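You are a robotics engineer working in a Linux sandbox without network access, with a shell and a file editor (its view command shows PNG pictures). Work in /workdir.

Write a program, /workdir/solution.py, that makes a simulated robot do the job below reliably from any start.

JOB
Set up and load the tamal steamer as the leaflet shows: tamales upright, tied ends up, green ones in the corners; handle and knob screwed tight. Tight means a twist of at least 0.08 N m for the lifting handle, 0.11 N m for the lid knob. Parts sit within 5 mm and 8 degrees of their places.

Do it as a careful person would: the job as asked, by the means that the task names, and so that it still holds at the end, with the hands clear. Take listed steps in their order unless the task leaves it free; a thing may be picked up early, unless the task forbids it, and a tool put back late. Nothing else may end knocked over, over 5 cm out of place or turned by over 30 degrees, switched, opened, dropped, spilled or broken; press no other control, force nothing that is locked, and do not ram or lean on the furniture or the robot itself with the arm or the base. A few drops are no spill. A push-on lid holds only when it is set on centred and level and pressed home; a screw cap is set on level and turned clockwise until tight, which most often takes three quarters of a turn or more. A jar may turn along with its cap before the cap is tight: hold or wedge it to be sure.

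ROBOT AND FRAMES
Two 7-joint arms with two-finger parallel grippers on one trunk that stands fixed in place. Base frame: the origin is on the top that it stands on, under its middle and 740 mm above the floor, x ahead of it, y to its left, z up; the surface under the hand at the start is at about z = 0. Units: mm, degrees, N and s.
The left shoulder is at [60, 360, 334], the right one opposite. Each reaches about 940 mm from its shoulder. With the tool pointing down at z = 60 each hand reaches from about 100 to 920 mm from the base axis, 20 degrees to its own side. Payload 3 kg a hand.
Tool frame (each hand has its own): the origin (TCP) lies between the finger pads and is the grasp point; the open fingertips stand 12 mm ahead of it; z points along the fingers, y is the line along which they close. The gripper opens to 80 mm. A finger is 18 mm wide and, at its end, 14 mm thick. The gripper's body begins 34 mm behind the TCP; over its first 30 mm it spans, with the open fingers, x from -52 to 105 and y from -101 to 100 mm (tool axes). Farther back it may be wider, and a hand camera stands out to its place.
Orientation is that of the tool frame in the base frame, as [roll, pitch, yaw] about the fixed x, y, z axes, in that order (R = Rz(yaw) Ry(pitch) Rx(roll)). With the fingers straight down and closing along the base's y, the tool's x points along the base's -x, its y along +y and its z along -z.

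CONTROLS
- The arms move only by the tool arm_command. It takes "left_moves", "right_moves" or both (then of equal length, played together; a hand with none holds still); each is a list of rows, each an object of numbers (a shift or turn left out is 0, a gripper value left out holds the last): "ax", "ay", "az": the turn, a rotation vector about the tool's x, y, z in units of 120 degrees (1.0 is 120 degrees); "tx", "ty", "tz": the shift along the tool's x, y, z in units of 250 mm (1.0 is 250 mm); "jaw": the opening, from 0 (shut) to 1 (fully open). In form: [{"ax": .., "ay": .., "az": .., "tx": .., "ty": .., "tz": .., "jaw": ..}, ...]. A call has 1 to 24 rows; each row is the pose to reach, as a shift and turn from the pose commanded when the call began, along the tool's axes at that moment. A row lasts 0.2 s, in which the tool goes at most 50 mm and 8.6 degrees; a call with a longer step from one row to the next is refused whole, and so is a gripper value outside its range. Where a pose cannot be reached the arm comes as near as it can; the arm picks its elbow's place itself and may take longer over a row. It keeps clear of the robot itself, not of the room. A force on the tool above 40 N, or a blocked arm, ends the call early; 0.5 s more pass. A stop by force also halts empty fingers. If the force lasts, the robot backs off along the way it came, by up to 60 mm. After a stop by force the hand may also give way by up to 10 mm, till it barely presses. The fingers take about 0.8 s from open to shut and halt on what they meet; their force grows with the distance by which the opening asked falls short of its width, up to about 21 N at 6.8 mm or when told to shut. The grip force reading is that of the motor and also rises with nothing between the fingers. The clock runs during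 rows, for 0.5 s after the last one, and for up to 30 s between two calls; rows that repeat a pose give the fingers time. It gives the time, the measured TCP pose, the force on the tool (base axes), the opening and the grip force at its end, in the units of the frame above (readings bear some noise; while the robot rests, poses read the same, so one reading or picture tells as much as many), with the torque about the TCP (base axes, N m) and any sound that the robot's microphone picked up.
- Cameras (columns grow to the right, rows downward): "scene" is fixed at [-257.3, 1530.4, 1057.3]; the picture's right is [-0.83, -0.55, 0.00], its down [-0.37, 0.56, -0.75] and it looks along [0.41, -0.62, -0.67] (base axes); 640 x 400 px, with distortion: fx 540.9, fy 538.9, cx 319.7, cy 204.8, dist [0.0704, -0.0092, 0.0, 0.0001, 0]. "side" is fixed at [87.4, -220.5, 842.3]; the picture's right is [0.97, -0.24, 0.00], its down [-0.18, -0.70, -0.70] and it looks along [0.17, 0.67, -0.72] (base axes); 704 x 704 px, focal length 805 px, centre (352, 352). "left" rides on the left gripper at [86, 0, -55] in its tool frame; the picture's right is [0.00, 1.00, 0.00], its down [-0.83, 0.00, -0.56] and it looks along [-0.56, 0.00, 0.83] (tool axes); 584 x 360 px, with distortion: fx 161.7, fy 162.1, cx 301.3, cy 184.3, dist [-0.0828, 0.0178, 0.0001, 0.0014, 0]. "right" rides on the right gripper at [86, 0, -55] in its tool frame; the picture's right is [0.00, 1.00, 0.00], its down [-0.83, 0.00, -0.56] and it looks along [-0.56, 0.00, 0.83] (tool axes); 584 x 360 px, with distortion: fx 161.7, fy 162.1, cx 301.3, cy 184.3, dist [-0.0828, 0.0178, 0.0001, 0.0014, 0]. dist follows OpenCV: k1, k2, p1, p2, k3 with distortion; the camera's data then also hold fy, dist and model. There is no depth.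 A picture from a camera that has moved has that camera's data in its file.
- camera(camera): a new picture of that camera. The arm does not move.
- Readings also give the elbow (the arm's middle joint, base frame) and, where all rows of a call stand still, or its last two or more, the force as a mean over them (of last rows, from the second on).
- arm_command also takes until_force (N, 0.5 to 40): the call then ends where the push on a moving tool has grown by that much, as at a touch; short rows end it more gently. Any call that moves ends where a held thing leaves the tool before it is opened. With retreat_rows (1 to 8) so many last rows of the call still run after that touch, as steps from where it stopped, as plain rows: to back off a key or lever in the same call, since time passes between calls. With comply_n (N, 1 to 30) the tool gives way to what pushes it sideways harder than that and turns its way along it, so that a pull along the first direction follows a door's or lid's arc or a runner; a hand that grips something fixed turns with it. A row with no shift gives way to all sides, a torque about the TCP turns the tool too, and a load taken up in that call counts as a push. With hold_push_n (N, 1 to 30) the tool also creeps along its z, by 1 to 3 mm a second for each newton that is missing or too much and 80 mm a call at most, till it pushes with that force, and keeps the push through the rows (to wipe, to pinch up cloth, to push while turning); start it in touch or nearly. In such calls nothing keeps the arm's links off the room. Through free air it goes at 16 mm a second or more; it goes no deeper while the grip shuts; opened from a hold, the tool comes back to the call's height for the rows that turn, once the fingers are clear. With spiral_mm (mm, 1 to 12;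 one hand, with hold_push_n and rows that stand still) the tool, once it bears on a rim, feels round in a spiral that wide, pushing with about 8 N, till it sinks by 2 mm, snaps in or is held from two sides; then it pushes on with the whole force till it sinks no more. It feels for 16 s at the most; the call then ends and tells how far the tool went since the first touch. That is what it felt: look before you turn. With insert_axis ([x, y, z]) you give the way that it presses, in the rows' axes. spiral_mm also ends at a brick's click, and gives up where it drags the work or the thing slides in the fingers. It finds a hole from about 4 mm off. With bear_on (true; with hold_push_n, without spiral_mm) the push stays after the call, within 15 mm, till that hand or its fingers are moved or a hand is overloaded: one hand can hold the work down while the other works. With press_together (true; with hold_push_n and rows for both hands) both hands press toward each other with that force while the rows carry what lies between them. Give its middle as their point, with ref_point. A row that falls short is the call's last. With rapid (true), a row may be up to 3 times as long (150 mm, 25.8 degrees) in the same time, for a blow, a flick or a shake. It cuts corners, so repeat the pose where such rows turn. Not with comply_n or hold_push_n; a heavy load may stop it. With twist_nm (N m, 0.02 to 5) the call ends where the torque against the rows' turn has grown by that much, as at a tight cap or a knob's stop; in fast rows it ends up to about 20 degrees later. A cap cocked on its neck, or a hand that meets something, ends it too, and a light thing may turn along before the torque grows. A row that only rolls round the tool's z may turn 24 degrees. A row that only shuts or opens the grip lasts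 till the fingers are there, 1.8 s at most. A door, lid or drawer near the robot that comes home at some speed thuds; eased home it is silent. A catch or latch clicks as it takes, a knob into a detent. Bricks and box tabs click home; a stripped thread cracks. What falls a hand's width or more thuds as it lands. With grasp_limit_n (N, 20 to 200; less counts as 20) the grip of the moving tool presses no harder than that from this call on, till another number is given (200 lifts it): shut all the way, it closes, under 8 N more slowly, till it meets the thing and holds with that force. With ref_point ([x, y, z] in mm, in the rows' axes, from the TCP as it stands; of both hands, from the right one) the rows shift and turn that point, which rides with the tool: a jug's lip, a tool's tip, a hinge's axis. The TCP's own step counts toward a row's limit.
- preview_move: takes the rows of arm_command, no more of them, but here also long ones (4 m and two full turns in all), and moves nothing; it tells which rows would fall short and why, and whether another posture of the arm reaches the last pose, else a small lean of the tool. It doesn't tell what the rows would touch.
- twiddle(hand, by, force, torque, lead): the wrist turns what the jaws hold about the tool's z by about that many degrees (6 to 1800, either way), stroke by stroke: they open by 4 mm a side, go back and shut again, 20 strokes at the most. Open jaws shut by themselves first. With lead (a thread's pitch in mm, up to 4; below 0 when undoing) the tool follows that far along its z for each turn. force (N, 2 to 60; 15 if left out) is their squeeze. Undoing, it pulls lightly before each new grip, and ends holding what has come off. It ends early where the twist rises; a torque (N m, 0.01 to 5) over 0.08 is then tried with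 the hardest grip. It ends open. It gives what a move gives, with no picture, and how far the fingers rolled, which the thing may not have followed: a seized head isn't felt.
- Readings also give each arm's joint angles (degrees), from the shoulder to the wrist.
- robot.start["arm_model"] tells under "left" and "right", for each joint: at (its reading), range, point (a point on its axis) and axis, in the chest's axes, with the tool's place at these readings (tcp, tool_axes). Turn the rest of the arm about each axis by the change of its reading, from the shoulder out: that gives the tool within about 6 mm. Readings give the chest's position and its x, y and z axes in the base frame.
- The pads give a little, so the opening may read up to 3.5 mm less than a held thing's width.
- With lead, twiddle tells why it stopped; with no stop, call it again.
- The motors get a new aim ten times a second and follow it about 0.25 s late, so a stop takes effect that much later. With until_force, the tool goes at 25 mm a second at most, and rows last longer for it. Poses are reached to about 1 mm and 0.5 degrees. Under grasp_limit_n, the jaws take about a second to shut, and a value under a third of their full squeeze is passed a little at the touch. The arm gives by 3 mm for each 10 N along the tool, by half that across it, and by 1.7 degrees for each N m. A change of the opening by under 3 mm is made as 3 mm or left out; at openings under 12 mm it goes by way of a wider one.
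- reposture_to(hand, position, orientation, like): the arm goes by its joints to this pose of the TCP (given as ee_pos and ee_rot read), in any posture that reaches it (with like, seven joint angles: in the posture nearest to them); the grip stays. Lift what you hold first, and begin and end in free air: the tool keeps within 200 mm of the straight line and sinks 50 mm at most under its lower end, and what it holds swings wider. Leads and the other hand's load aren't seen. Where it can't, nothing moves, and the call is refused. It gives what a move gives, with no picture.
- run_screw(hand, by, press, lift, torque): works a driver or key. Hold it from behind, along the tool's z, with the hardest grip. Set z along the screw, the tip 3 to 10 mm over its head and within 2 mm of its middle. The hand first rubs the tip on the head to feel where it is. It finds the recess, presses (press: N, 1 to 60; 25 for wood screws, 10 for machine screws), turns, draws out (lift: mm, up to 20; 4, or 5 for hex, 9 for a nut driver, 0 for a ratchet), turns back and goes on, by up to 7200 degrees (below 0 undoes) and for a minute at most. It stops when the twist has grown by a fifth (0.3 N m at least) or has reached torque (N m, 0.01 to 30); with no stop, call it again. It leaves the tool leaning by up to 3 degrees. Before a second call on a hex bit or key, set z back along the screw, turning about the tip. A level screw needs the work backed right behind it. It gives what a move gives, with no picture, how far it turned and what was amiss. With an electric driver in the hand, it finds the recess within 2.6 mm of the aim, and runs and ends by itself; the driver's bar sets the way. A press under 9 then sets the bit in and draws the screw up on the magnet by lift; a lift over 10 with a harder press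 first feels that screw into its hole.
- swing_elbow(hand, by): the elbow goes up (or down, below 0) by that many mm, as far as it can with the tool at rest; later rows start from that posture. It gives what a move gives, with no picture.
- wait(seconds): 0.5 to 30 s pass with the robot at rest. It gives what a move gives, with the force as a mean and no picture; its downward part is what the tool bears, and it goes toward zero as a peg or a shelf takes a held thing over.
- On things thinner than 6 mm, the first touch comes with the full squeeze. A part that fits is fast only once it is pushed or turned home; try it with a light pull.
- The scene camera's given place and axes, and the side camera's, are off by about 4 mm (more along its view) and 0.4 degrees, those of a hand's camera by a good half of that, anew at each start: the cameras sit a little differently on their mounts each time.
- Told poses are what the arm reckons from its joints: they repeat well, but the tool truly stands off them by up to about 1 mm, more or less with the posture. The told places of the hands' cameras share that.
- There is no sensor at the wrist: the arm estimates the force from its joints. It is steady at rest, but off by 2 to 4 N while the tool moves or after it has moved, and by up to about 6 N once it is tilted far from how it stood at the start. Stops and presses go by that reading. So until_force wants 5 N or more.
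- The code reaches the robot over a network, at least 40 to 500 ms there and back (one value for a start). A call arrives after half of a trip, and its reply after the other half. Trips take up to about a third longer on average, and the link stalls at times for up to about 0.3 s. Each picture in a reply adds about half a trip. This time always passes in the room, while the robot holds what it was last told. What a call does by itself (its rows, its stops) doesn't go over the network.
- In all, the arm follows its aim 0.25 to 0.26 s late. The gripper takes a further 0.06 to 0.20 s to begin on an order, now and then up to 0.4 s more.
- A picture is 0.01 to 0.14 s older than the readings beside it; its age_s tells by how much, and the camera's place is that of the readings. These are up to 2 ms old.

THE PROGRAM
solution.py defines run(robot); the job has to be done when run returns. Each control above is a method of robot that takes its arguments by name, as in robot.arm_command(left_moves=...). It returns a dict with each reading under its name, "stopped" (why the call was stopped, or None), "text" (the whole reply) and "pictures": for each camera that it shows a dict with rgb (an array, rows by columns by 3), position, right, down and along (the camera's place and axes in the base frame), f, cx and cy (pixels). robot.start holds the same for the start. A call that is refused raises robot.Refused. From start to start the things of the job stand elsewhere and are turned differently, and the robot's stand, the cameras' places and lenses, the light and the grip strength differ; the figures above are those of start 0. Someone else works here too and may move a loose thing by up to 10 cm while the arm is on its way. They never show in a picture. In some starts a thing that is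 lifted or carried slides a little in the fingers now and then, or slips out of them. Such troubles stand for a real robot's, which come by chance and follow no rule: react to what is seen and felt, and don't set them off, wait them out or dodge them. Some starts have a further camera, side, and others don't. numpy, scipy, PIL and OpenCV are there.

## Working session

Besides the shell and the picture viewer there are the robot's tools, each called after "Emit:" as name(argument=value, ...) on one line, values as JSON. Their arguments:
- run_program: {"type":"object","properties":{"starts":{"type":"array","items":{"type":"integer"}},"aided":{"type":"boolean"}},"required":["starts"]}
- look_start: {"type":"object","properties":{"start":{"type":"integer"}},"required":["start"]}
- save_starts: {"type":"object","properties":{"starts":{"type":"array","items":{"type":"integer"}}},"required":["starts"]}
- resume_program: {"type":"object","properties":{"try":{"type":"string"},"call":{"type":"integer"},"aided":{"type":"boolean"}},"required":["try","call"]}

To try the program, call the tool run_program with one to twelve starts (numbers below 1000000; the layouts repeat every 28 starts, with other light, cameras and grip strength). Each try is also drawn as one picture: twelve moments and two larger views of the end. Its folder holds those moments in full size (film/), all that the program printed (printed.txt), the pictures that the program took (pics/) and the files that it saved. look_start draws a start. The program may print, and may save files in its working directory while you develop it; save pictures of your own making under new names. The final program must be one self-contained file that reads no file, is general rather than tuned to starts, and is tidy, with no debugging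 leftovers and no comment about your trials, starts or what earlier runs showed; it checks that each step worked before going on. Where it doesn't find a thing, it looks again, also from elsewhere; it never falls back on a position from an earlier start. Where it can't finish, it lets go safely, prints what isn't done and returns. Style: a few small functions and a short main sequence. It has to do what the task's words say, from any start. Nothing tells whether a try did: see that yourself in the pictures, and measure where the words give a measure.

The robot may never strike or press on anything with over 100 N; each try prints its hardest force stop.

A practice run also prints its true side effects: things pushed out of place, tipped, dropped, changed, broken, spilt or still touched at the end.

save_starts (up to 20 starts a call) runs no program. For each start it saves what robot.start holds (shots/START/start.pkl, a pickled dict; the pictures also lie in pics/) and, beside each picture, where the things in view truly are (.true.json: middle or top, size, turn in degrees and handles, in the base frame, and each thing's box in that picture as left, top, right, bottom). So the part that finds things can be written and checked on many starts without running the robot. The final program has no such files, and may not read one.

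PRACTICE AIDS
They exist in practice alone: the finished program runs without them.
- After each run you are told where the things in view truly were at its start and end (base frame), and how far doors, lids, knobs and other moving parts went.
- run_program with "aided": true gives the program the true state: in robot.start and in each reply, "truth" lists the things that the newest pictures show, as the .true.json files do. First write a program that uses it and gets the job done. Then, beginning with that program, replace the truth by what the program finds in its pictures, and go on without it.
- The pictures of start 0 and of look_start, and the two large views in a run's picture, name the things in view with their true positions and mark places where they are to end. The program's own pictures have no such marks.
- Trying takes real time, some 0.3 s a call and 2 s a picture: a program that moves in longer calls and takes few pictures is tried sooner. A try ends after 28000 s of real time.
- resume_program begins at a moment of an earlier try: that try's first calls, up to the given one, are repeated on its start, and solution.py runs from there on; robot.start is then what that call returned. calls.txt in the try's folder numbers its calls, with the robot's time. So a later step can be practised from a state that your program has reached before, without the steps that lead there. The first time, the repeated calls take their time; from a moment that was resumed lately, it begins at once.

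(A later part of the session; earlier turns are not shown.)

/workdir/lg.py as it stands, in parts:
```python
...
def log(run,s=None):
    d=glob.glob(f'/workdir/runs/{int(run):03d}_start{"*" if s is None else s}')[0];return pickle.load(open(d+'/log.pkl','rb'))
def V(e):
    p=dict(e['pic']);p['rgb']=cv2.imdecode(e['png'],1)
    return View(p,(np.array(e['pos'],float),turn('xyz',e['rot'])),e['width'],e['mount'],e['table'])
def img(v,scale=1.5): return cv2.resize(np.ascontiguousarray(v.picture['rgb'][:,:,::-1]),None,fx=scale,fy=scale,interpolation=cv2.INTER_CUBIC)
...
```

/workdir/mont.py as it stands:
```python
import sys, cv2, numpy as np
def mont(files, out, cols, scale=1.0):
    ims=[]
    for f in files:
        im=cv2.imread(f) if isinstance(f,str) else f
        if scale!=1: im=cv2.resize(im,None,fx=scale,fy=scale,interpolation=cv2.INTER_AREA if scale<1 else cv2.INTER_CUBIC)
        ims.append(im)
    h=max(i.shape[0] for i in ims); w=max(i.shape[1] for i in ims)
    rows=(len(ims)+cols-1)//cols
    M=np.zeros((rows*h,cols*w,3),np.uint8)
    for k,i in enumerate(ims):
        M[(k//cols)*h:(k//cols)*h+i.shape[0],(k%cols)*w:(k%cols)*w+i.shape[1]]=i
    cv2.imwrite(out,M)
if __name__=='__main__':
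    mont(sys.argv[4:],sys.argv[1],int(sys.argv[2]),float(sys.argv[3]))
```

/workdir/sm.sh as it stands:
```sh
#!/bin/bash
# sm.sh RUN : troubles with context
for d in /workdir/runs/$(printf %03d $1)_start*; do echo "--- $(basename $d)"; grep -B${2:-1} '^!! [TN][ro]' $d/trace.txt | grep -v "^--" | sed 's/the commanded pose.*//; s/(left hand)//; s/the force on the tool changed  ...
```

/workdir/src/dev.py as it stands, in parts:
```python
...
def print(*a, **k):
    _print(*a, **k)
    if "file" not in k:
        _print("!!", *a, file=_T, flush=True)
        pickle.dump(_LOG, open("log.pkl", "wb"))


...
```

Emit:
run_program(starts=[57,59,60,61,62,65,66,67,68,69,70,71], aided=true)

```text
start 57: the program ran to its end; ended at 1112 s after 642 calls; force stops 0; side effects: none; picture: runs/046_start57/film.png
truly, at the start (base frame, mm): tamal steamer pot middle [337.0, 556.0, 49.0], turned -89.0 degrees; steaming rack middle [153.0, 919.0, 25.0], turned -79.0 degrees; silver divider middle [340.0, 734.0, 33.0], turned 0.0 degrees; red divider middle [340.0, 802.0, 33.0], turned 0.0 degrees; silver divider middle [340.0, 700.0, 33.0], turned 0.0 degrees; red divider middle [340.0, 768.0, 33.0], turned 0.0 degrees; banana-leaf tamal middle [402.0, 359.0, 28.0], turned -100.0 degrees; banana-leaf tamal middle [394.0, 294.0, 28.0], turned -95.0 degrees; banana-leaf tamal middle [385.0, 222.0, 28.0], turned -98.0 degrees; banana-leaf tamal middle [377.0, 157.0, 28.0], turned -93.0 degrees; corn-husk tamal middle [268.0, 381.0, 28.0], turned -94.0 degrees; corn-husk tamal middle [259.0, 307.0, 28.0], turned -99.0 degrees; corn-husk tamal middle [251.0, 240.0, 28.0], turned -96.0 degrees; corn-husk tamal middle [242.0, 166.0, 28.0], turned -101.0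 degrees; domed steamer lid middle [515.0, 949.0, 34.0], turned -86.0 degrees; lifting handle middle [195.0, 780.0, 39.0], turned -90.0 degrees
truly, at the end (base frame, mm): tamal steamer pot middle [339.0, 556.0, 49.0], turned -89.0 degrees; steaming rack middle [338.0, 555.0, 29.0], turned -174.0 degrees; silver divider middle [315.0, 555.0, 51.0], turned 91.0 degrees; red divider middle [338.0, 580.0, 51.0], turned 2.0 degrees; silver divider middle [362.0, 557.0, 51.0], turned 91.0 degrees; red divider middle [339.0, 532.0, 51.0], turned 2.0 degrees; banana-leaf tamal middle [385.0, 511.0, 73.0], turned -79.0 degrees; banana-leaf tamal middle [294.0, 508.0, 73.0], turned -76.0 degrees; banana-leaf tamal middle [382.0, 601.0, 73.0], turned -77.0 degrees; banana-leaf tamal middle [293.0, 598.0, 73.0], turned -84.0 degrees; corn-husk tamal middle [387.0, 557.0, 73.0], turned -90.0 degrees; corn-husk tamal middle [340.0, 508.0, 73.0], turned 2.0 degrees; corn-husk tamal middle [336.0, 603.0, 73.0], turned -3.0 degrees; corn-husk tamal middle [291.0, 554.0, 73.0], turned -92.0 degrees; domed steamer lid middle [340.0, 556.0, 124.0], turned -92.0 degrees; lifting handle middle [338.0, 555.0, 81.0], turned -150.0 degrees
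The steamer is set up and loaded.

start 59: the program ran to its end; ended at 1172 s after 631 calls; force stops 0; side effects: none; picture: runs/046_start59/film.png
truly, at the start (base frame, mm): tamal steamer pot middle [356.0, 555.0, 49.0], turned -88.0 degrees; steaming rack middle [220.0, 939.0, 25.0], turned -105.0 degrees; silver divider middle [340.0, 734.0, 33.0], turned 0.0 degrees; red divider middle [340.0, 802.0, 33.0], turned 0.0 degrees; silver divider middle [340.0, 700.0, 33.0], turned 0.0 degrees; red divider middle [340.0, 768.0, 33.0], turned 0.0 degrees; banana-leaf tamal middle [409.0, 369.0, 28.0], turned -95.0 degrees; banana-leaf tamal middle [407.0, 304.0, 28.0], turned -90.0 degrees; banana-leaf tamal middle [405.0, 231.0, 28.0], turned -93.0 degrees; banana-leaf tamal middle [403.0, 165.0, 28.0], turned -88.0 degrees; corn-husk tamal middle [274.0, 378.0, 28.0], turned -89.0 degrees; corn-husk tamal middle [272.0, 304.0, 28.0], turned -94.0 degrees; corn-husk tamal middle [270.0, 237.0, 28.0], turned -91.0 degrees; corn-husk tamal middle [268.0, 163.0, 28.0], turned -96.0 degrees; domed steamer lid middle [449.0, 933.0, 34.0], turned -95.0 degrees; lifting handle middle [195.0, 780.0, 39.0], turned -90.0 degrees
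truly, at the end (base frame, mm): tamal steamer pot middle [356.0, 555.0, 49.0], turned -88.0 degrees; steaming rack middle [357.0, 555.0, 29.0], turned -149.0 degrees; silver divider middle [332.0, 554.0, 51.0], turned 92.0 degrees; red divider middle [355.0, 578.0, 51.0], turned 3.0 degrees; silver divider middle [379.0, 555.0, 51.0], turned 92.0 degrees; red divider middle [356.0, 531.0, 51.0], turned 2.0 degrees; banana-leaf tamal middle [404.0, 509.0, 73.0], turned -80.0 degrees; banana-leaf tamal middle [313.0, 506.0, 73.0], turned -84.0 degrees; banana-leaf tamal middle [399.0, 602.0, 73.0], turned -83.0 degrees; banana-leaf tamal middle [310.0, 596.0, 73.0], turned -83.0 degrees; corn-husk tamal middle [404.0, 556.0, 73.0], turned -87.0 degrees; corn-husk tamal middle [359.0, 505.0, 73.0], turned 2.0 degrees; corn-husk tamal middle [354.0, 602.0, 73.0], turned 2.0 degrees; corn-husk tamal middle [308.0, 552.0, 73.0], turned -92.0 degrees; domed steamer lid middle [414.0, 793.0, 45.0], turned -96.0 degrees; lifting handle middle [357.0, 555.0, 81.0], turned -100.0 degrees
Trouble with a silver divider: it slipped out of the fingers.
Trouble with the lid: it slipped out of the fingers.
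Trouble with the lid: it was lost from sight.
Trouble with the lid: it was lost from sight.
Trouble with the lid: it was lost from sight.
Trouble with the lid: it was lost from sight.
Trouble with the lid: it was lost from sight.
Not done: the lid, the knob, tightening the knob

start 60: the program ran to its end; ended at 1137 s after 721 calls; force stops 0; side effects: none; picture: runs/046_start60/film.png
truly, at the start (base frame, mm): tamal steamer pot middle [298.0, 534.0, 49.0], turned -88.0 degrees; steaming rack middle [258.0, 927.0, 25.0], turned -94.0 degrees; silver divider middle [340.0, 734.0, 33.0], turned 0.0 degrees; red divider middle [340.0, 802.0, 33.0], turned 0.0 degrees; silver divider middle [340.0, 700.0, 33.0], turned 0.0 degrees; red divider middle [340.0, 768.0, 33.0], turned 0.0 degrees; banana-leaf tamal middle [401.0, 339.0, 28.0], turned -104.0 degrees; banana-leaf tamal middle [388.0, 274.0, 28.0], turned -99.0 degrees; banana-leaf tamal middle [375.0, 203.0, 28.0], turned -102.0 degrees; banana-leaf tamal middle [362.0, 139.0, 28.0], turned -97.0 degrees; corn-husk tamal middle [269.0, 370.0, 28.0], turned -98.0 degrees; corn-husk tamal middle [255.0, 297.0, 28.0], turned -103.0 degrees; corn-husk tamal middle [242.0, 231.0, 28.0], turned -100.0 degrees; corn-husk tamal middle [228.0, 158.0, 28.0], turned -105.0 degrees; domed steamer lid middle [490.0, 932.0, 34.0], turned -100.0 degrees; lifting handle middle [195.0, 780.0, 39.0], turned -90.0 degrees
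truly, at the end (base frame, mm): tamal steamer pot middle [298.0, 537.0, 49.0], turned -89.0 degrees; steaming rack middle [298.0, 537.0, 29.0], turned -136.0 degrees; silver divider middle [274.0, 538.0, 51.0], turned 91.0 degrees; red divider middle [298.0, 562.0, 51.0], turned 1.0 degrees; silver divider middle [322.0, 538.0, 51.0], turned 91.0 degrees; red divider middle [299.0, 514.0, 51.0], turned 1.0 degrees; banana-leaf tamal middle [344.0, 491.0, 73.0], turned -82.0 degrees; banana-leaf tamal middle [253.0, 493.0, 73.0], turned -80.0 degrees; banana-leaf tamal middle [343.0, 583.0, 73.0], turned -83.0 degrees; banana-leaf tamal middle [252.0, 582.0, 73.0], turned -90.0 degrees; corn-husk tamal middle [345.0, 538.0, 73.0], turned -77.0 degrees; corn-husk tamal middle [296.0, 489.0, 73.0], turned 14.0 degrees; corn-husk tamal middle [296.0, 587.0, 73.0], turned 11.0 degrees; corn-husk tamal middle [249.0, 537.0, 73.0], turned -77.0 degrees; domed steamer lid middle [297.0, 538.0, 124.0], turned -119.0 degrees; lifting handle middle [298.0, 537.0, 81.0], turned -95.0 degrees
The steamer is set up and loaded.

start 61: the program ran to its end; ended at 1159 s after 673 calls; force stops 0; side effects: none; picture: runs/046_start61/film.png
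truly, at the start (base frame, mm): tamal steamer pot middle [340.0, 562.0, 49.0], turned -87.0 degrees; steaming rack middle [239.0, 919.0, 25.0], turned -101.0 degrees; silver divider middle [340.0, 734.0, 33.0], turned 0.0 degrees; red divider middle [340.0, 802.0, 33.0], turned 0.0 degrees; silver divider middle [340.0, 700.0, 33.0], turned 0.0 degrees; red divider middle [340.0, 768.0, 33.0], turned 0.0 degrees; banana-leaf tamal middle [393.0, 348.0, 28.0], turned -108.0 degrees; banana-leaf tamal middle [377.0, 284.0, 28.0], turned -103.0 degrees; banana-leaf tamal middle [358.0, 214.0, 28.0], turned -106.0 degrees; banana-leaf tamal middle [341.0, 150.0, 28.0], turned -101.0 degrees; corn-husk tamal middle [264.0, 387.0, 28.0], turned -102.0 degrees; corn-husk tamal middle [245.0, 315.0, 28.0], turned -107.0 degrees; corn-husk tamal middle [228.0, 250.0, 28.0], turned -104.0 degrees; corn-husk tamal middle [209.0, 178.0, 28.0], turned -109.0 degrees; domed steamer lid middle [466.0, 969.0, 34.0], turned -110.0 degrees; lifting handle middle [195.0, 780.0, 39.0], turned -90.0 degrees
truly, at the end (base frame, mm): tamal steamer pot middle [341.0, 565.0, 49.0], turned -88.0 degrees; steaming rack middle [341.0, 565.0, 29.0], turned 38.0 degrees; silver divider middle [318.0, 566.0, 51.0], turned 92.0 degrees; red divider middle [341.0, 590.0, 51.0], turned 2.0 degrees; silver divider middle [365.0, 567.0, 51.0], turned 92.0 degrees; red divider middle [342.0, 543.0, 51.0], turned 2.0 degrees; banana-leaf tamal middle [388.0, 522.0, 73.0], turned -89.0 degrees; banana-leaf tamal middle [298.0, 519.0, 73.0], turned -90.0 degrees; banana-leaf tamal middle [387.0, 614.0, 73.0], turned -78.0 degrees; banana-leaf tamal middle [296.0, 609.0, 73.0], turned -88.0 degrees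; corn-husk tamal middle [390.0, 567.0, 73.0], turned -76.0 degrees; corn-husk tamal middle [343.0, 520.0, 73.0], turned 12.0 degrees; corn-husk tamal middle [339.0, 614.0, 73.0], turned 8.0 degrees; corn-husk tamal middle [294.0, 564.0, 73.0], turned -88.0 degrees; domed steamer lid middle [342.0, 566.0, 124.0], turned -122.0 degrees; lifting handle middle [341.0, 565.0, 81.0], turned 85.0 degrees
The steamer is set up and loaded.

start 62: the program ran to its end; ended at 159 s after 116 calls; force stops 0; side effects: none; picture: runs/046_start62/film.png
truly, at the start (base frame, mm): tamal steamer pot middle [354.0, 587.0, 49.0], turned -90.0 degrees; steaming rack middle [268.0, 967.0, 25.0], turned -70.0 degrees; silver divider middle [340.0, 734.0, 33.0], turned 0.0 degrees; red divider middle [340.0, 802.0, 33.0], turned 0.0 degrees; silver divider middle [340.0, 700.0, 33.0], turned 0.0 degrees; red divider middle [340.0, 768.0, 33.0], turned 0.0 degrees; banana-leaf tamal middle [411.0, 335.0, 28.0], turned -115.0 degrees; banana-leaf tamal middle [386.0, 274.0, 28.0], turned -110.0 degrees; banana-leaf tamal middle [359.0, 207.0, 28.0], turned -113.0 degrees; banana-leaf tamal middle [334.0, 146.0, 28.0], turned -108.0 degrees; corn-husk tamal middle [288.0, 391.0, 28.0], turned -109.0 degrees; corn-husk tamal middle [260.0, 322.0, 28.0], turned -114.0 degrees; corn-husk tamal middle [234.0, 259.0, 28.0], turned -111.0 degrees; corn-husk tamal middle [206.0, 191.0, 28.0], turned -116.0 degrees; domed steamer lid middle [490.0, 952.0, 34.0], turned -97.0 degrees; lifting handle middle [195.0, 780.0, 39.0], turned -90.0 degrees
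truly, at the end (base frame, mm): tamal steamer pot middle [354.0, 587.0, 49.0], turned -90.0 degrees; steaming rack middle [353.0, 587.0, 29.0], turned -71.0 degrees; silver divider middle [340.0, 734.0, 33.0], turned 0.0 degrees; red divider middle [340.0, 802.0, 33.0], turned 0.0 degrees; silver divider middle [340.0, 700.0, 33.0], turned 0.0 degrees; red divider middle [340.0, 768.0, 33.0], turned 0.0 degrees; banana-leaf tamal middle [411.0, 335.0, 28.0], turned -115.0 degrees; banana-leaf tamal middle [386.0, 274.0, 28.0], turned -110.0 degrees; banana-leaf tamal middle [359.0, 207.0, 28.0], turned -113.0 degrees; banana-leaf tamal middle [334.0, 146.0, 28.0], turned -108.0 degrees; corn-husk tamal middle [288.0, 391.0, 28.0], turned -109.0 degrees; corn-husk tamal middle [260.0, 322.0, 28.0], turned -114.0 degrees; corn-husk tamal middle [234.0, 259.0, 28.0], turned -111.0 degrees; corn-husk tamal middle [206.0, 191.0, 28.0], turned -116.0 degrees; domed steamer lid middle [490.0, 952.0, 34.0], turned -97.0 degrees; lifting handle middle [195.0, 780.0, 39.0], turned -90.0 degrees
Trouble with the lifting handle: it was lost from sight.
Trouble with tightening the handle: the grip missed.
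Trouble with tightening the handle: the grip missed.
Trouble with tightening the handle: the grip missed.
Trouble with tightening the handle: the grip missed.
Trouble with tightening the handle: the grip missed.
Trouble with tightening the handle: the grip missed.
Not done: tightening the handle, centring the rack, a silver divider, a silver divider, a red divider, a red divider, a green tamal, a green tamal, a green tamal, a green tamal, a corn tamal, a corn tamal, a corn tamal, a corn tamal, the lid, the knob, tightening the knob

start 65: the program ran to its end; ended at 1261 s after 692 calls; force stops 0; side effects: none; picture: runs/046_start65/film.png
truly, at the start (base frame, mm): tamal steamer pot middle [369.0, 575.0, 49.0], turned -92.0 degrees; steaming rack middle [238.0, 915.0, 25.0], turned -103.0 degrees; silver divider middle [340.0, 734.0, 33.0], turned 0.0 degrees; red divider middle [340.0, 802.0, 33.0], turned 0.0 degrees; silver divider middle [340.0, 700.0, 33.0], turned 0.0 degrees; red divider middle [340.0, 768.0, 33.0], turned 0.0 degrees; banana-leaf tamal middle [361.0, 372.0, 28.0], turned -103.0 degrees; banana-leaf tamal middle [350.0, 307.0, 28.0], turned -98.0 degrees; banana-leaf tamal middle [338.0, 235.0, 28.0], turned -101.0 degrees; banana-leaf tamal middle [327.0, 171.0, 28.0], turned -96.0 degrees; corn-husk tamal middle [229.0, 399.0, 28.0], turned -97.0 degrees; corn-husk tamal middle [217.0, 326.0, 28.0], turned -102.0 degrees; corn-husk tamal middle [205.0, 260.0, 28.0], turned -99.0 degrees; corn-husk tamal middle [193.0, 187.0, 28.0], turned -104.0 degrees; domed steamer lid middle [473.0, 976.0, 34.0], turned -92.0 degrees; lifting handle middle [195.0, 780.0, 39.0], turned -90.0 degrees
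truly, at the end (base frame, mm): tamal steamer pot middle [371.0, 572.0, 49.0], turned -93.0 degrees; steaming rack middle [370.0, 570.0, 29.0], turned -148.0 degrees; silver divider middle [347.0, 572.0, 51.0], turned 87.0 degrees; red divider middle [373.0, 595.0, 51.0], turned -3.0 degrees; silver divider middle [394.0, 570.0, 51.0], turned -93.0 degrees; red divider middle [369.0, 547.0, 51.0], turned -3.0 degrees; banana-leaf tamal middle [322.0, 527.0, 73.0], turned -87.0 degrees; banana-leaf tamal middle [417.0, 613.0, 73.0], turned -86.0 degrees; banana-leaf tamal middle [326.0, 618.0, 73.0], turned -92.0 degrees; corn-husk tamal middle [416.0, 569.0, 73.0], turned -92.0 degrees; corn-husk tamal middle [367.0, 522.0, 73.0], turned -4.0 degrees; corn-husk tamal middle [372.0, 616.0, 73.0], turned -4.0 degrees; corn-husk tamal middle [320.0, 573.0, 73.0], turned -90.0 degrees; domed steamer lid middle [371.0, 570.0, 124.0], turned -112.0 degrees; lifting handle middle [370.0, 570.0, 81.0], turned -100.0 degrees; lid knob middle [371.0, 570.0, 162.0], turned -102.0 degrees
Trouble with a red divider: it slipped out of the fingers.
Trouble with a green tamal: the grip missed.
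The steamer is set up and loaded.

start 66: the program ran to its end; ended at 1210 s after 694 calls; force stops 0; side effects: none; picture: runs/046_start66/film.png
truly, at the start (base frame, mm): tamal steamer pot middle [310.0, 559.0, 49.0], turned -92.0 degrees; steaming rack middle [218.0, 961.0, 25.0], turned -59.0 degrees; silver divider middle [340.0, 734.0, 33.0], turned 0.0 degrees; red divider middle [340.0, 802.0, 33.0], turned 0.0 degrees; silver divider middle [340.0, 700.0, 33.0], turned 0.0 degrees; red divider middle [340.0, 768.0, 33.0], turned 0.0 degrees; banana-leaf tamal middle [347.0, 375.0, 28.0], turned -76.0 degrees; banana-leaf tamal middle [366.0, 312.0, 28.0], turned -71.0 degrees; banana-leaf tamal middle [387.0, 243.0, 28.0], turned -74.0 degrees; banana-leaf tamal middle [405.0, 180.0, 28.0], turned -69.0 degrees; corn-husk tamal middle [216.0, 341.0, 28.0], turned -70.0 degrees; corn-husk tamal middle [237.0, 270.0, 28.0], turned -75.0 degrees; corn-husk tamal middle [257.0, 206.0, 28.0], turned -72.0 degrees; corn-husk tamal middle [278.0, 134.0, 28.0], turned -77.0 degrees; domed steamer lid middle [553.0, 850.0, 34.0], turned -99.0 degrees; lifting handle middle [195.0, 780.0, 39.0], turned -90.0 degrees
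truly, at the end (base frame, mm): tamal steamer pot middle [310.0, 566.0, 49.0], turned -94.0 degrees; steaming rack middle [309.0, 566.0, 29.0], turned 179.0 degrees; silver divider middle [287.0, 569.0, 51.0], turned 86.0 degrees; red divider middle [312.0, 591.0, 51.0], turned -5.0 degrees; silver divider middle [334.0, 565.0, 51.0], turned 86.0 degrees; red divider middle [309.0, 543.0, 51.0], turned -4.0 degrees; banana-leaf tamal middle [351.0, 518.0, 73.0], turned -84.0 degrees; banana-leaf tamal middle [262.0, 525.0, 73.0], turned -83.0 degrees; banana-leaf tamal middle [359.0, 609.0, 73.0], turned -91.0 degrees; banana-leaf tamal middle [268.0, 615.0, 73.0], turned -87.0 degrees; corn-husk tamal middle [357.0, 564.0, 73.0], turned -90.0 degrees; corn-husk tamal middle [306.0, 519.0, 73.0], turned -4.0 degrees; corn-husk tamal middle [313.0, 615.0, 73.0], turned -5.0 degrees; corn-husk tamal middle [262.0, 571.0, 73.0], turned -85.0 degrees; domed steamer lid middle [310.0, 567.0, 124.0], turned -107.0 degrees; lifting handle middle [309.0, 566.0, 81.0], turned -172.0 degrees
Trouble with the lid: the grip missed.
The steamer is set up and loaded.

start 67: the program ran to its end; ended at 1037 s after 641 calls; force stops 0; side effects: none; picture: runs/046_start67/film.png
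truly, at the start (base frame, mm): tamal steamer pot middle [351.0, 567.0, 49.0], turned -87.0 degrees; steaming rack middle [228.0, 933.0, 25.0], turned -109.0 degrees; silver divider middle [340.0, 734.0, 33.0], turned 0.0 degrees; red divider middle [340.0, 802.0, 33.0], turned 0.0 degrees; silver divider middle [340.0, 700.0, 33.0], turned 0.0 degrees; red divider middle [340.0, 768.0, 33.0], turned 0.0 degrees; banana-leaf tamal middle [404.0, 348.0, 28.0], turned -90.0 degrees; banana-leaf tamal middle [408.0, 282.0, 28.0], turned -85.0 degrees; banana-leaf tamal middle [412.0, 209.0, 28.0], turned -88.0 degrees; banana-leaf tamal middle [416.0, 144.0, 28.0], turned -83.0 degrees; corn-husk tamal middle [269.0, 345.0, 28.0], turned -84.0 degrees; corn-husk tamal middle [273.0, 271.0, 28.0], turned -89.0 degrees; corn-husk tamal middle [277.0, 204.0, 28.0], turned -86.0 degrees; corn-husk tamal middle [281.0, 129.0, 28.0], turned -91.0 degrees; domed steamer lid middle [572.0, 861.0, 34.0], turned -91.0 degrees; lifting handle middle [195.0, 780.0, 39.0], turned -90.0 degrees
truly, at the end (base frame, mm): tamal steamer pot middle [352.0, 567.0, 49.0], turned -87.0 degrees; steaming rack middle [353.0, 568.0, 29.0], turned -152.0 degrees; silver divider middle [328.0, 567.0, 51.0], turned 93.0 degrees; red divider middle [350.0, 591.0, 51.0], turned 4.0 degrees; silver divider middle [376.0, 569.0, 51.0], turned -86.0 degrees; red divider middle [353.0, 545.0, 51.0], turned 3.0 degrees; banana-leaf tamal middle [401.0, 523.0, 73.0], turned -77.0 degrees; banana-leaf tamal middle [311.0, 518.0, 73.0], turned -73.0 degrees; banana-leaf tamal middle [394.0, 614.0, 73.0], turned -71.0 degrees; banana-leaf tamal middle [305.0, 608.0, 73.0], turned -77.0 degrees;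 corn-husk tamal middle [400.0, 570.0, 73.0], turned -83.0 degrees; corn-husk tamal middle [357.0, 519.0, 73.0], turned 13.0 degrees; corn-husk tamal middle [351.0, 615.0, 73.0], turned 13.0 degrees; corn-husk tamal middle [305.0, 565.0, 73.0], turned 112.0 degrees; domed steamer lid middle [353.0, 568.0, 124.0], turned -91.0 degrees; lifting handle middle [353.0, 568.0, 81.0], turned -98.0 degrees
The steamer is set up and loaded.

start 68: the program ran to its end; ended at 1103 s after 669 calls; force stops 0; side effects: none; picture: runs/046_start68/film.png
truly, at the start (base frame, mm): tamal steamer pot middle [363.0, 572.0, 49.0], turned -90.0 degrees; steaming rack middle [182.0, 940.0, 25.0], turned -95.0 degrees; silver divider middle [340.0, 734.0, 33.0], turned 0.0 degrees; red divider middle [340.0, 802.0, 33.0], turned 0.0 degrees; silver divider middle [340.0, 700.0, 33.0], turned 0.0 degrees; red divider middle [340.0, 768.0, 33.0], turned 0.0 degrees; banana-leaf tamal middle [422.0, 347.0, 28.0], turned -109.0 degrees; banana-leaf tamal middle [404.0, 284.0, 28.0], turned -104.0 degrees; banana-leaf tamal middle [384.0, 215.0, 28.0], turned -107.0 degrees; banana-leaf tamal middle [365.0, 151.0, 28.0], turned -102.0 degrees; corn-husk tamal middle [294.0, 390.0, 28.0], turned -103.0 degrees; corn-husk tamal middle [273.0, 318.0, 28.0], turned -108.0 degrees; corn-husk tamal middle [254.0, 254.0, 28.0], turned -105.0 degrees; corn-husk tamal middle [234.0, 182.0, 28.0], turned -110.0 degrees; domed steamer lid middle [578.0, 899.0, 34.0], turned -120.0 degrees; lifting handle middle [195.0, 780.0, 39.0], turned -90.0 degrees
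truly, at the end (base frame, mm): tamal steamer pot middle [364.0, 570.0, 49.0], turned -90.0 degrees; steaming rack middle [364.0, 570.0, 29.0], turned -139.0 degrees; silver divider middle [341.0, 569.0, 51.0], turned 90.0 degrees; red divider middle [364.0, 593.0, 51.0], turned 1.0 degrees; silver divider middle [388.0, 570.0, 51.0], turned -90.0 degrees; red divider middle [364.0, 546.0, 51.0], turned 0.0 degrees; banana-leaf tamal middle [408.0, 524.0, 73.0], turned -76.0 degrees; banana-leaf tamal middle [318.0, 524.0, 73.0], turned 107.0 degrees; banana-leaf tamal middle [408.0, 616.0, 73.0], turned -77.0 degrees; corn-husk tamal middle [409.0, 571.0, 73.0], turned -82.0 degrees; corn-husk tamal middle [364.0, 522.0, 73.0], turned 3.0 degrees; corn-husk tamal middle [361.0, 615.0, 73.0], turned 5.0 degrees; corn-husk tamal middle [315.0, 569.0, 73.0], turned -86.0 degrees; domed steamer lid middle [364.0, 569.0, 124.0], turned -140.0 degrees; lifting handle middle [364.0, 570.0, 81.0], turned -99.0 degrees; lid knob middle [364.0, 569.0, 162.0], turned -100.0 degrees
Trouble with a corn tamal: it slipped out of the fingers.
The steamer is set up and loaded.

start 69: the program ran to its end; ended at 1141 s after 668 calls; force stops 0; side effects: none; picture: runs/046_start69/film.png
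truly, at the start (base frame, mm): tamal steamer pot middle [299.0, 569.0, 49.0], turned -91.0 degrees; steaming rack middle [129.0, 919.0, 25.0], turned -81.0 degrees; silver divider middle [340.0, 734.0, 33.0], turned 0.0 degrees; red divider middle [340.0, 802.0, 33.0], turned 0.0 degrees; silver divider middle [340.0, 700.0, 33.0], turned 0.0 degrees; red divider middle [340.0, 768.0, 33.0], turned 0.0 degrees; banana-leaf tamal middle [367.0, 365.0, 28.0], turned -102.0 degrees; banana-leaf tamal middle [357.0, 300.0, 28.0], turned -97.0 degrees; banana-leaf tamal middle [346.0, 228.0, 28.0], turned -100.0 degrees; banana-leaf tamal middle [336.0, 163.0, 28.0], turned -95.0 degrees; corn-husk tamal middle [235.0, 391.0, 28.0], turned -96.0 degrees; corn-husk tamal middle [223.0, 317.0, 28.0], turned -101.0 degrees; corn-husk tamal middle [213.0, 251.0, 28.0], turned -98.0 degrees; corn-husk tamal middle [201.0, 177.0, 28.0], turned -103.0 degrees; domed steamer lid middle [561.0, 933.0, 34.0], turned -64.0 degrees; lifting handle middle [195.0, 780.0, 39.0], turned -90.0 degrees
truly, at the end (base frame, mm): tamal steamer pot middle [301.0, 569.0, 49.0], turned -92.0 degrees; steaming rack middle [301.0, 569.0, 29.0], turned 178.0 degrees; silver divider middle [277.0, 570.0, 51.0], turned 88.0 degrees; red divider middle [300.0, 593.0, 51.0], turned -1.0 degrees; silver divider middle [324.0, 569.0, 51.0], turned 88.0 degrees; red divider middle [300.0, 546.0, 51.0], turned -1.0 degrees; banana-leaf tamal middle [254.0, 523.0, 73.0], turned -83.0 degrees; banana-leaf tamal middle [347.0, 613.0, 73.0], turned -87.0 degrees; banana-leaf tamal middle [257.0, 614.0, 73.0], turned -86.0 degrees; corn-husk tamal middle [348.0, 567.0, 73.0], turned -89.0 degrees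; corn-husk tamal middle [300.0, 520.0, 73.0], turned -3.0 degrees; corn-husk tamal middle [302.0, 615.0, 73.0], turned 1.0 degrees; corn-husk tamal middle [251.0, 571.0, 73.0], turned -93.0 degrees; domed steamer lid middle [302.0, 570.0, 124.0], turned -66.0 degrees; lifting handle middle [301.0, 569.0, 81.0], turned -152.0 degrees; lid knob middle [302.0, 570.0, 162.0], turned -71.0 degrees
Trouble with a silver divider: the divider is not in its stand.
Trouble with the knob: the grip missed.
The steamer is set up and loaded.

start 70: the program ran to its end; ended at 1022 s after 637 calls; force stops 0; side effects: none; picture: runs/046_start70/film.png
truly, at the start (base frame, mm): tamal steamer pot middle [307.0, 540.0, 49.0], turned -89.0 degrees; steaming rack middle [187.0, 937.0, 25.0], turned -74.0 degrees; silver divider middle [340.0, 734.0, 33.0], turned 0.0 degrees; red divider middle [340.0, 802.0, 33.0], turned 0.0 degrees; silver divider middle [340.0, 700.0, 33.0], turned 0.0 degrees; red divider middle [340.0, 768.0, 33.0], turned 0.0 degrees; banana-leaf tamal middle [394.0, 359.0, 28.0], turned -93.0 degrees; banana-leaf tamal middle [395.0, 293.0, 28.0], turned -88.0 degrees; banana-leaf tamal middle [395.0, 221.0, 28.0], turned -91.0 degrees; banana-leaf tamal middle [396.0, 155.0, 28.0], turned -86.0 degrees; corn-husk tamal middle [259.0, 363.0, 28.0], turned -87.0 degrees; corn-husk tamal middle [260.0, 289.0, 28.0], turned -92.0 degrees; corn-husk tamal middle [260.0, 221.0, 28.0], turned -89.0 degrees; corn-husk tamal middle [261.0, 147.0, 28.0], turned -94.0 degrees; domed steamer lid middle [476.0, 940.0, 34.0], turned -92.0 degrees; lifting handle middle [195.0, 780.0, 39.0], turned -90.0 degrees
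truly, at the end (base frame, mm): tamal steamer pot middle [307.0, 540.0, 49.0], turned -89.0 degrees; steaming rack middle [306.0, 541.0, 29.0], turned -118.0 degrees; silver divider middle [283.0, 541.0, 51.0], turned 91.0 degrees; red divider middle [307.0, 565.0, 51.0], turned 1.0 degrees; silver divider middle [331.0, 542.0, 51.0], turned 91.0 degrees; red divider middle [307.0, 518.0, 51.0], turned 1.0 degrees; banana-leaf tamal middle [351.0, 497.0, 73.0], turned -85.0 degrees; banana-leaf tamal middle [261.0, 495.0, 73.0], turned -87.0 degrees; banana-leaf tamal middle [351.0, 588.0, 73.0], turned -86.0 degrees; banana-leaf tamal middle [259.0, 586.0, 73.0], turned -88.0 degrees; corn-husk tamal middle [353.0, 543.0, 73.0], turned -87.0 degrees; corn-husk tamal middle [304.0, 494.0, 73.0], turned -1.0 degrees; corn-husk tamal middle [303.0, 588.0, 73.0], turned 10.0 degrees; corn-husk tamal middle [259.0, 541.0, 73.0], turned -88.0 degrees; domed steamer lid middle [308.0, 541.0, 124.0], turned -113.0 degrees; lifting handle middle [306.0, 541.0, 81.0], turned -98.0 degrees
The steamer is set up and loaded.

start 71: the program ran to its end; ended at 1345 s after 663 calls; force stops 0; side effects: none; picture: runs/046_start71/film.png
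truly, at the start (base frame, mm): tamal steamer pot middle [352.0, 546.0, 49.0], turned -96.0 degrees; steaming rack middle [122.0, 912.0, 25.0], turned -63.0 degrees; silver divider middle [340.0, 734.0, 33.0], turned 0.0 degrees; red divider middle [340.0, 802.0, 33.0], turned 0.0 degrees; silver divider middle [340.0, 700.0, 33.0], turned 0.0 degrees; red divider middle [340.0, 768.0, 33.0], turned 0.0 degrees; banana-leaf tamal middle [354.0, 353.0, 28.0], turned -101.0 degrees; banana-leaf tamal middle [345.0, 288.0, 28.0], turned -96.0 degrees; banana-leaf tamal middle [335.0, 216.0, 28.0], turned -99.0 degrees; banana-leaf tamal middle [326.0, 151.0, 28.0], turned -94.0 degrees; corn-husk tamal middle [221.0, 376.0, 28.0], turned -95.0 degrees; corn-husk tamal middle [211.0, 303.0, 28.0], turned -100.0 degrees; corn-husk tamal middle [201.0, 236.0, 28.0], turned -97.0 degrees; corn-husk tamal middle [191.0, 162.0, 28.0], turned -102.0 degrees; domed steamer lid middle [453.0, 950.0, 34.0], turned -83.0 degrees; lifting handle middle [195.0, 780.0, 39.0], turned -90.0 degrees
truly, at the end (base frame, mm): tamal steamer pot middle [352.0, 549.0, 49.0], turned -97.0 degrees; steaming rack middle [352.0, 549.0, 29.0], turned 128.0 degrees; silver divider middle [330.0, 553.0, 51.0], turned 83.0 degrees; red divider middle [356.0, 573.0, 51.0], turned -7.0 degrees; silver divider middle [377.0, 547.0, 51.0], turned 83.0 degrees; red divider middle [350.0, 526.0, 51.0], turned -7.0 degrees; banana-leaf tamal middle [394.0, 498.0, 73.0], turned -98.0 degrees; banana-leaf tamal middle [303.0, 510.0, 73.0], turned -96.0 degrees; banana-leaf tamal middle [404.0, 589.0, 73.0], turned -96.0 degrees; banana-leaf tamal middle [315.0, 600.0, 73.0], turned -92.0 degrees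; corn-husk tamal middle [400.0, 543.0, 73.0], turned -97.0 degrees; corn-husk tamal middle [346.0, 502.0, 73.0], turned -8.0 degrees; corn-husk tamal middle [359.0, 598.0, 73.0], turned -5.0 degrees; corn-husk tamal middle [306.0, 556.0, 73.0], turned -97.0 degrees; domed steamer lid middle [352.0, 550.0, 124.0], turned -85.0 degrees; lifting handle middle [352.0, 549.0, 81.0], turned 133.0 degrees
The steamer is set up and loaded.
```

```bash
cd /workdir && sed -i "s/'^!! \[TN\]'/'^!! [TN][ro]'/" sm.sh && ./sm.sh 46 | cut -c1-150 | grep -v "^!! Trouble.*slipped" | uniq
```

```text
--- 046_start57
--- 046_start59
282 l travel<seat n4 377.3,733.5,168.2 y0 l0 F 0.6,1.2,1.1 T -0.01 w 0.0 30.3 q -50,6,1,139,0,36,-49 stopped in row 3 : the held thing left the tool; 
1057 l travel<seat n10 401.1,737.7,209.0 y-0 l-0 F -0.1,0.2,-0.2 T -0.01 w 0.0 30.4 q -26,4,-22,134,2,42,-49 stopped in row 6 : the held thing left th
   # close None
!! Trouble with the lid: it was lost from sight.
   # close None
!! Trouble with the lid: it was lost from sight.
   # close None
!! Trouble with the lid: it was lost from sight.
   # close None
!! Trouble with the lid: it was lost from sight.
   # close None
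!! Trouble with the lid: it was lost from sight.
   # lid None
!! Not done: the lid, the knob, tightening the knob
--- 046_start60
--- 046_start61
--- 046_start62
   # close None
!! Trouble with the lifting handle: it was lost from sight.
101 l jaws<stroke n1 354.5,586.5,112.1 y128 l0 F -0.3,-0.9,0.0 T -0.08 w 0.0 27.3 q -34,-1,-4,161,0,20,90
!! Trouble with tightening the handle: the grip missed.
111 l jaws<stroke n1 354.5,586.7,112.1 y128 l0 F 0.1,0.1,1.0 T 0.12 w 0.0 27.5 q -32,-1,-6,161,0,20,90
!! Trouble with tightening the handle: the grip missed.
122 l jaws<stroke n1 353.6,586.9,111.4 y128 l0 F 0.9,0.4,1.9 T 0.14 w 0.0 27.0 q -30,-1,-8,162,0,20,90
!! Trouble with tightening the handle: the grip missed.
133 l jaws<stroke n1 354.1,586.7,111.8 y128 l-0 F -1.4,0.0,1.0 T 0.07 w 0.0 27.2 q -28,-1,-10,162,-1,20,90
!! Trouble with tightening the handle: the grip missed.
143 l jaws<stroke n1 353.6,586.9,111.4 y128 l0 F 0.1,-0.2,0.1 T 0.11 w 0.0 27.8 q -26,-1,-11,162,-1,20,90
!! Trouble with tightening the handle: the grip missed.
154 l jaws<stroke n1 354.4,586.9,111.9 y128 l-0 F 0.5,-0.8,0.3 T 0.08 w 0.0 26.9 q -25,-1,-13,161,-1,20,91
!! Trouble with tightening the handle: the grip missed.
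   # rack [353.99, 587.02, 24.4, 109.14]
!! Not done: tightening the handle, centring the rack, a silver divider, a silver divider, a red divider, a red divider, a green tamal, a green tamal,
--- 046_start65
351 l travel<seat n4 376.1,800.3,159.3 y-0 l-0 F 2.6,-0.8,0.9 T -0.06 w 0.0 20.9 q -101,20,47,128,-23,40,-38 stopped in row 3 : the held thing left th
496 l jaws<pinch n1 377.8,226.5,31.2 y-10 l30 F 0.5,-1.3,5.1 T -0.02 w 27.7 0.0 q -10,23,28,144,-9,46,16
!! Trouble with a green tamal: the grip missed.
--- 046_start66
983 l jaws<take n1 551.3,851.4,71.4 y0 l-0 F 0.1,0.3,-0.2 T -0.11 w 0.0 22.9 q -27,47,-21,91,22,46,-58
!! Trouble with the lid: the grip missed.
--- 046_start67
--- 046_start68
675 l stand_up<take_upright_tamal n6 293.8,243.1,95.2 y-14 l30 F 1.1,1.4,0.8 T -0.11 w 13.9 0.0 q 3,-1,22,161,7,50,4 stopped in row 5 : the held thing
--- 046_start69
   # plate None
!! Trouble with a silver divider: the divider is not in its stand.
1010 l jaws<take n1 131.4,889.6,24.4 y90 l0 F -0.8,1.4,0.8 T 0.03 w 0.0 22.4 q -44,39,-34,125,46,29,-24
!! Trouble with the knob: the grip missed.
--- 046_start70
--- 046_start71
```

```bash
cd /workdir && sed -n '/== the lifting handle/,/== tight/p' runs/046_start62/trace.txt | egrep "look [0-9]|#|!!" | tr '\n' ' '; echo; grep -B3 "plate None" runs/046_start69/trace.txt | grep look; sed -n '/== the lid/,/== the knob/p' runs/046_start59/trace.txt | egrep "look [0-9]|#|!!" | head -12 | tr '\n' ' '; echo; for s in 66 61 65; do grep "# pot" runs/046_start$s/trace.txt | awk '{printf "%s%s ",$3,$4}' | tr -d '[' ; echo; done; sed -n '/^48[0-9] /,/^50[0-9] /p' runs/046_start65/trace.txt | egrep "survey \[|pinch|close" | cut -c1-120
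```

```text
   look 14    look 15    # close None !! Trouble with the lifting handle: it was lost from sight.    look 16    # pot [354.99, 587.21, 0.0, -0.45]    # rack [354.23, 587.0, 24.4, 109.12] 
264 l travel<look_down n12 382.7,698.7,209.8 y0 l34 F -0.4,0.7,2.0 T 0.05 w 80.0 0.0 q -31,11,-8,122,-20,76,-29
266 l travel<look_down n3 382.3,698.0,124.2 y0 l34 F 0.1,1.1,2.9 T 0.23 w 80.0 0.1 q -31,20,-8,124,-20,65,-26
   look 26
   look 100    look 101    # close [449.4, 932.31, 0.0, 0.0] !! Trouble with the lid: it slipped out of the fingers.    look 102    # pot [356.82, 554.31, 0.0, 2.46]    # lid None    look 103    look 104    # close None !! Trouble with the lid: it was lost from sight.    look 105 
308.96,560.69, 309.16,560.65, 309.27,560.67, 309.59,564.38, 309.36,564.66, 309.22,564.42, 309.52,564.71, 309.23,564.56, 309.23,564.78, 309.2,564.44, 309.34,564.71, 309.1,564.58, 309.34,564.75, 309.27,564.65, 309.09,564.55, 309.22,564.55, 309.31,564.7, 309.22,564.76, 309.9,568.01, 308.73,564.06, 307.12,569.52, 
339.57,564.24, 339.45,564.13, 339.6,564.08, 340.22,565.21, 340.3,565.67, 340.39,565.51, 340.41,565.35, 340.48,565.27, 340.28,565.23, 340.46,565.66, 340.36,565.21, 340.07,565.56, 340.28,565.12, 340.06,565.26, 340.44,565.43, 340.25,565.31, 340.34,565.47, None None None 
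368.85,573.56, 368.81,573.52, 368.76,573.56, 369.03,572.11, 369.1,572.35, 369.14,572.2, 369.05,572.09, 369.1,572.37, 369.04,572.09, 369.0,572.35, 369.22,572.32, 369.08,572.21, 369.08,572.4, 369.26,572.21, 368.99,572.29, 369.08,572.22, 369.11,572.27, 369.18,572.35, 368.97,572.33, None None None 
   # survey [337.86, 233.97, 28.42, -10.51, 1.85, 8.48]
485 l travel<pinch n2 378.2,226.2,140.0 y-10 l30 F 2.9,-1.3,2.2 T 0.21 w 37.6 0.2 q -12,3,33,145,4,61,8
486 l travel<pinch n3 378.6,226.4,55.4 y-10 l30 F 1.6,-0.3,4.0 T 0.17 w 37.6 0.0 q -12,19,30,145,-6,49,15
490 l jaws<pinch n1 377.9,226.5,31.5 y-10 l30 F 0.4,-1.3,5.2 T -0.02 w 17.9 0.1 q -10,23,28,144,-9,46,16
   # pinch 17.44 17.9 0.1
491 l jaws<pinch n1 377.8,226.4,31.4 y-10 l30 F 0.5,-1.4,5.1 T -0.02 w 27.7 0.1 q -10,23,28,144,-9,46,16
492 l jaws<pinch n1 377.8,226.5,31.4 y-10 l30 F 0.5,-1.3,5.2 T -0.01 w 15.6 0.1 q -10,23,28,144,-9,46,16
   # pinch 15.34 15.6 0.1
494 l jaws<pinch n1 377.8,226.4,31.3 y-10 l30 F 0.4,-1.3,5.1 T -0.02 w 27.7 0.1 q -10,23,28,144,-9,46,16
495 l jaws<pinch n1 377.8,226.5,31.3 y-10 l30 F 0.5,-1.3,5.2 T -0.02 w 13.7 0.0 q -10,23,28,144,-9,46,16
   # pinch 13.04 13.7 0.0
496 l jaws<pinch n1 377.8,226.5,31.2 y-10 l30 F 0.5,-1.3,5.1 T -0.02 w 27.7 0.0 q -10,23,28,144,-9,46,16
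```

```bash
cd /workdir && python3 - <<'E'
from lg import *
ims=[]
for s,k in [(62,14),(62,15),(62,16),(69,26),(59,103),(59,104)]:
    e=log(46,s)[k];v=V(e);ims.append(img(v,1.3));print(s,k,e['pos'],[(t['name'],t['centre'],t['tilt']) for t in e['truth'] if any(n in t['name'] for n in('handle','lid'))])
mont(ims,'v/a.png',2)
E
```

```text
62 14 [330.0, 759.2, 306.8] [('domed steamer lid', [490.0, 952.0, 34.0], 0), ('lifting handle', [195.0, 780.0, 39.0], 0)]
62 15 [196.1, 782.5, 115.0] [('domed steamer lid', [490.0, 952.0, 34.0], 0), ('lifting handle', [195.0, 780.0, 39.0], 0)]
62 16 [354.6, 643.1, 176.2] [('domed steamer lid', [490.0, 952.0, 34.0], 0), ('lifting handle', [195.0, 780.0, 39.0], 0)]
69 26 [382.3, 698.0, 124.2] [('domed steamer lid', [561.0, 933.0, 34.0], 0), ('lifting handle', [299.0, 569.0, 81.0], 0)]
59 103 [330.4, 760.0, 306.3] [('domed steamer lid', [414.0, 793.0, 45.0], 7), ('lifting handle', [357.0, 555.0, 81.0], 0)]
59 104 [416.6, 789.1, 124.8] [('domed steamer lid', [414.0, 793.0, 45.0], 7), ('lifting handle', [357.0, 555.0, 81.0], 0)]
```

View /workdir/v/a.png

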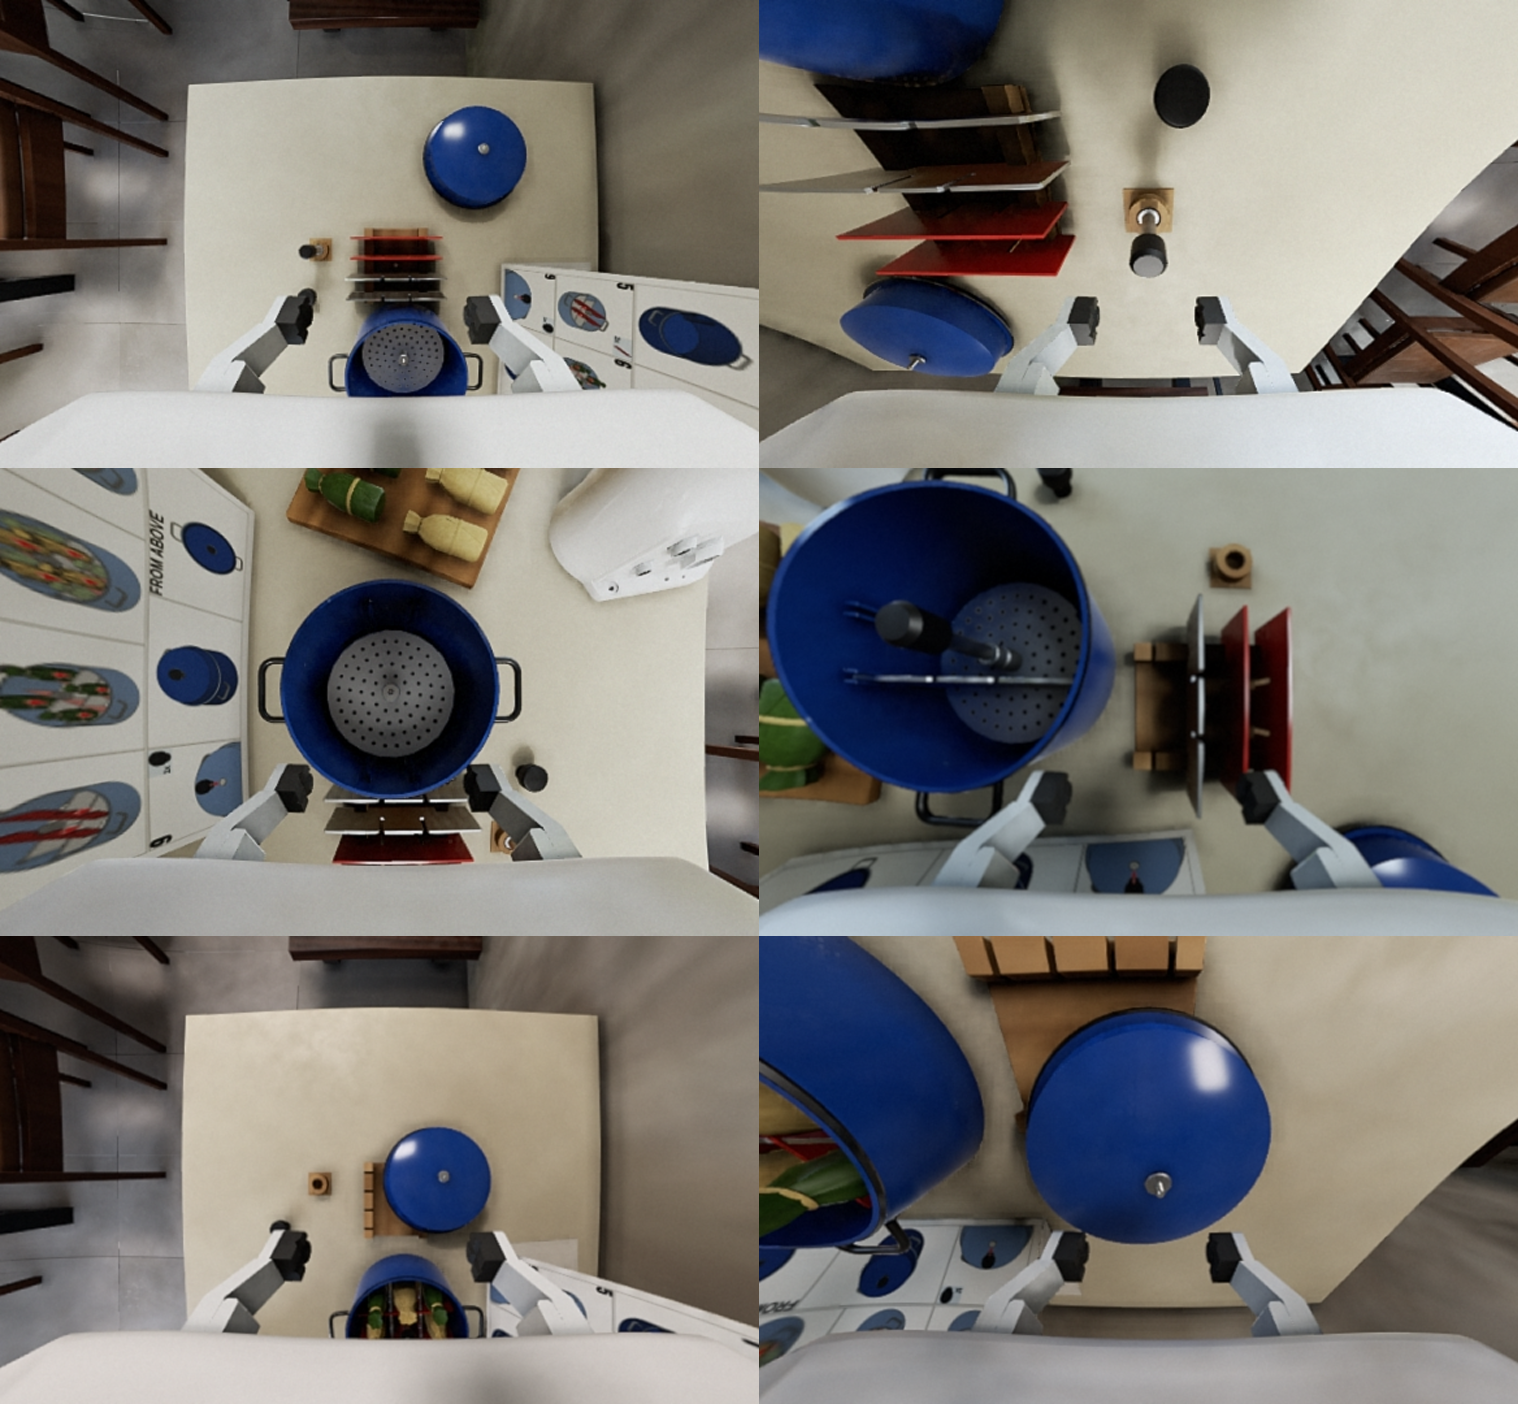

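```bash
cd /workdir && grep -h "ridge" runs/04[356]_start*/trace.txt | tr -d '[],' | awk '{m=$3<$4?$3:$4; print m, $5,$6,$7,$8}' | sort -n | head -16; grep -c ridge runs/046_start69/trace.txt; grep -B3 ridge runs/046_start69/trace.txt | egrep "look [0-9]|ridge" | head -4; python3 - <<'E'
from lg import *
ims=[]
for s,k in [(69,25),(69,27),(57,22),(60,28)]:
    L=log(46,s)
    if s!=69: k=[i for i,e in enumerate(L) if 'divider' in e['step'] and e['pos'][2]>170 and abs(e['rot'][2]+90)<5][1 if s==57 else 3]
    e=L[k];v=V(e);ims.append(img(v,3)[200:850,550:1250]);print(s,k,e['pos'])
mont(ims,'v/a.png',2)
E
```

```text
0.0 0.0 0.01 0.01 -6
0.0 0.0 0.01 0.02 3
0.03 0.0 0.01 0.01 -5
0.03 0.0 0.01 0.02 2
0.04 0.0 0.01 0.01 2
0.37 0.0 0.03 0.08 -4
0.66 0.04 0.2 0.41 0
0.79 0.06 0.22 0.48 0
0.83 0.12 0.35 0.47 0
0.91 0.2 0.3 0.52 0
0.91 0.21 0.32 0.42 0
0.91 0.21 0.32 0.43 0
0.91 0.23 0.35 0.81 0
0.93 0.15 0.3 0.48 -1
0.93 0.28 0.36 0.5 0
0.93 0.28 0.41 0.58 0
5
   look 25
   # ridge [0.93, 0.66] [0.04, 0.2, 0.41] 0
   look 27
   # ridge [0.97, 0.79] [0.06, 0.22, 0.48] 0
69 25 [299.3, 623.8, 175.8]
69 27 [298.7, 623.9, 176.3]
57 28 [336.6, 610.6, 176.5]
60 31 [297.8, 591.7, 176.4]
```

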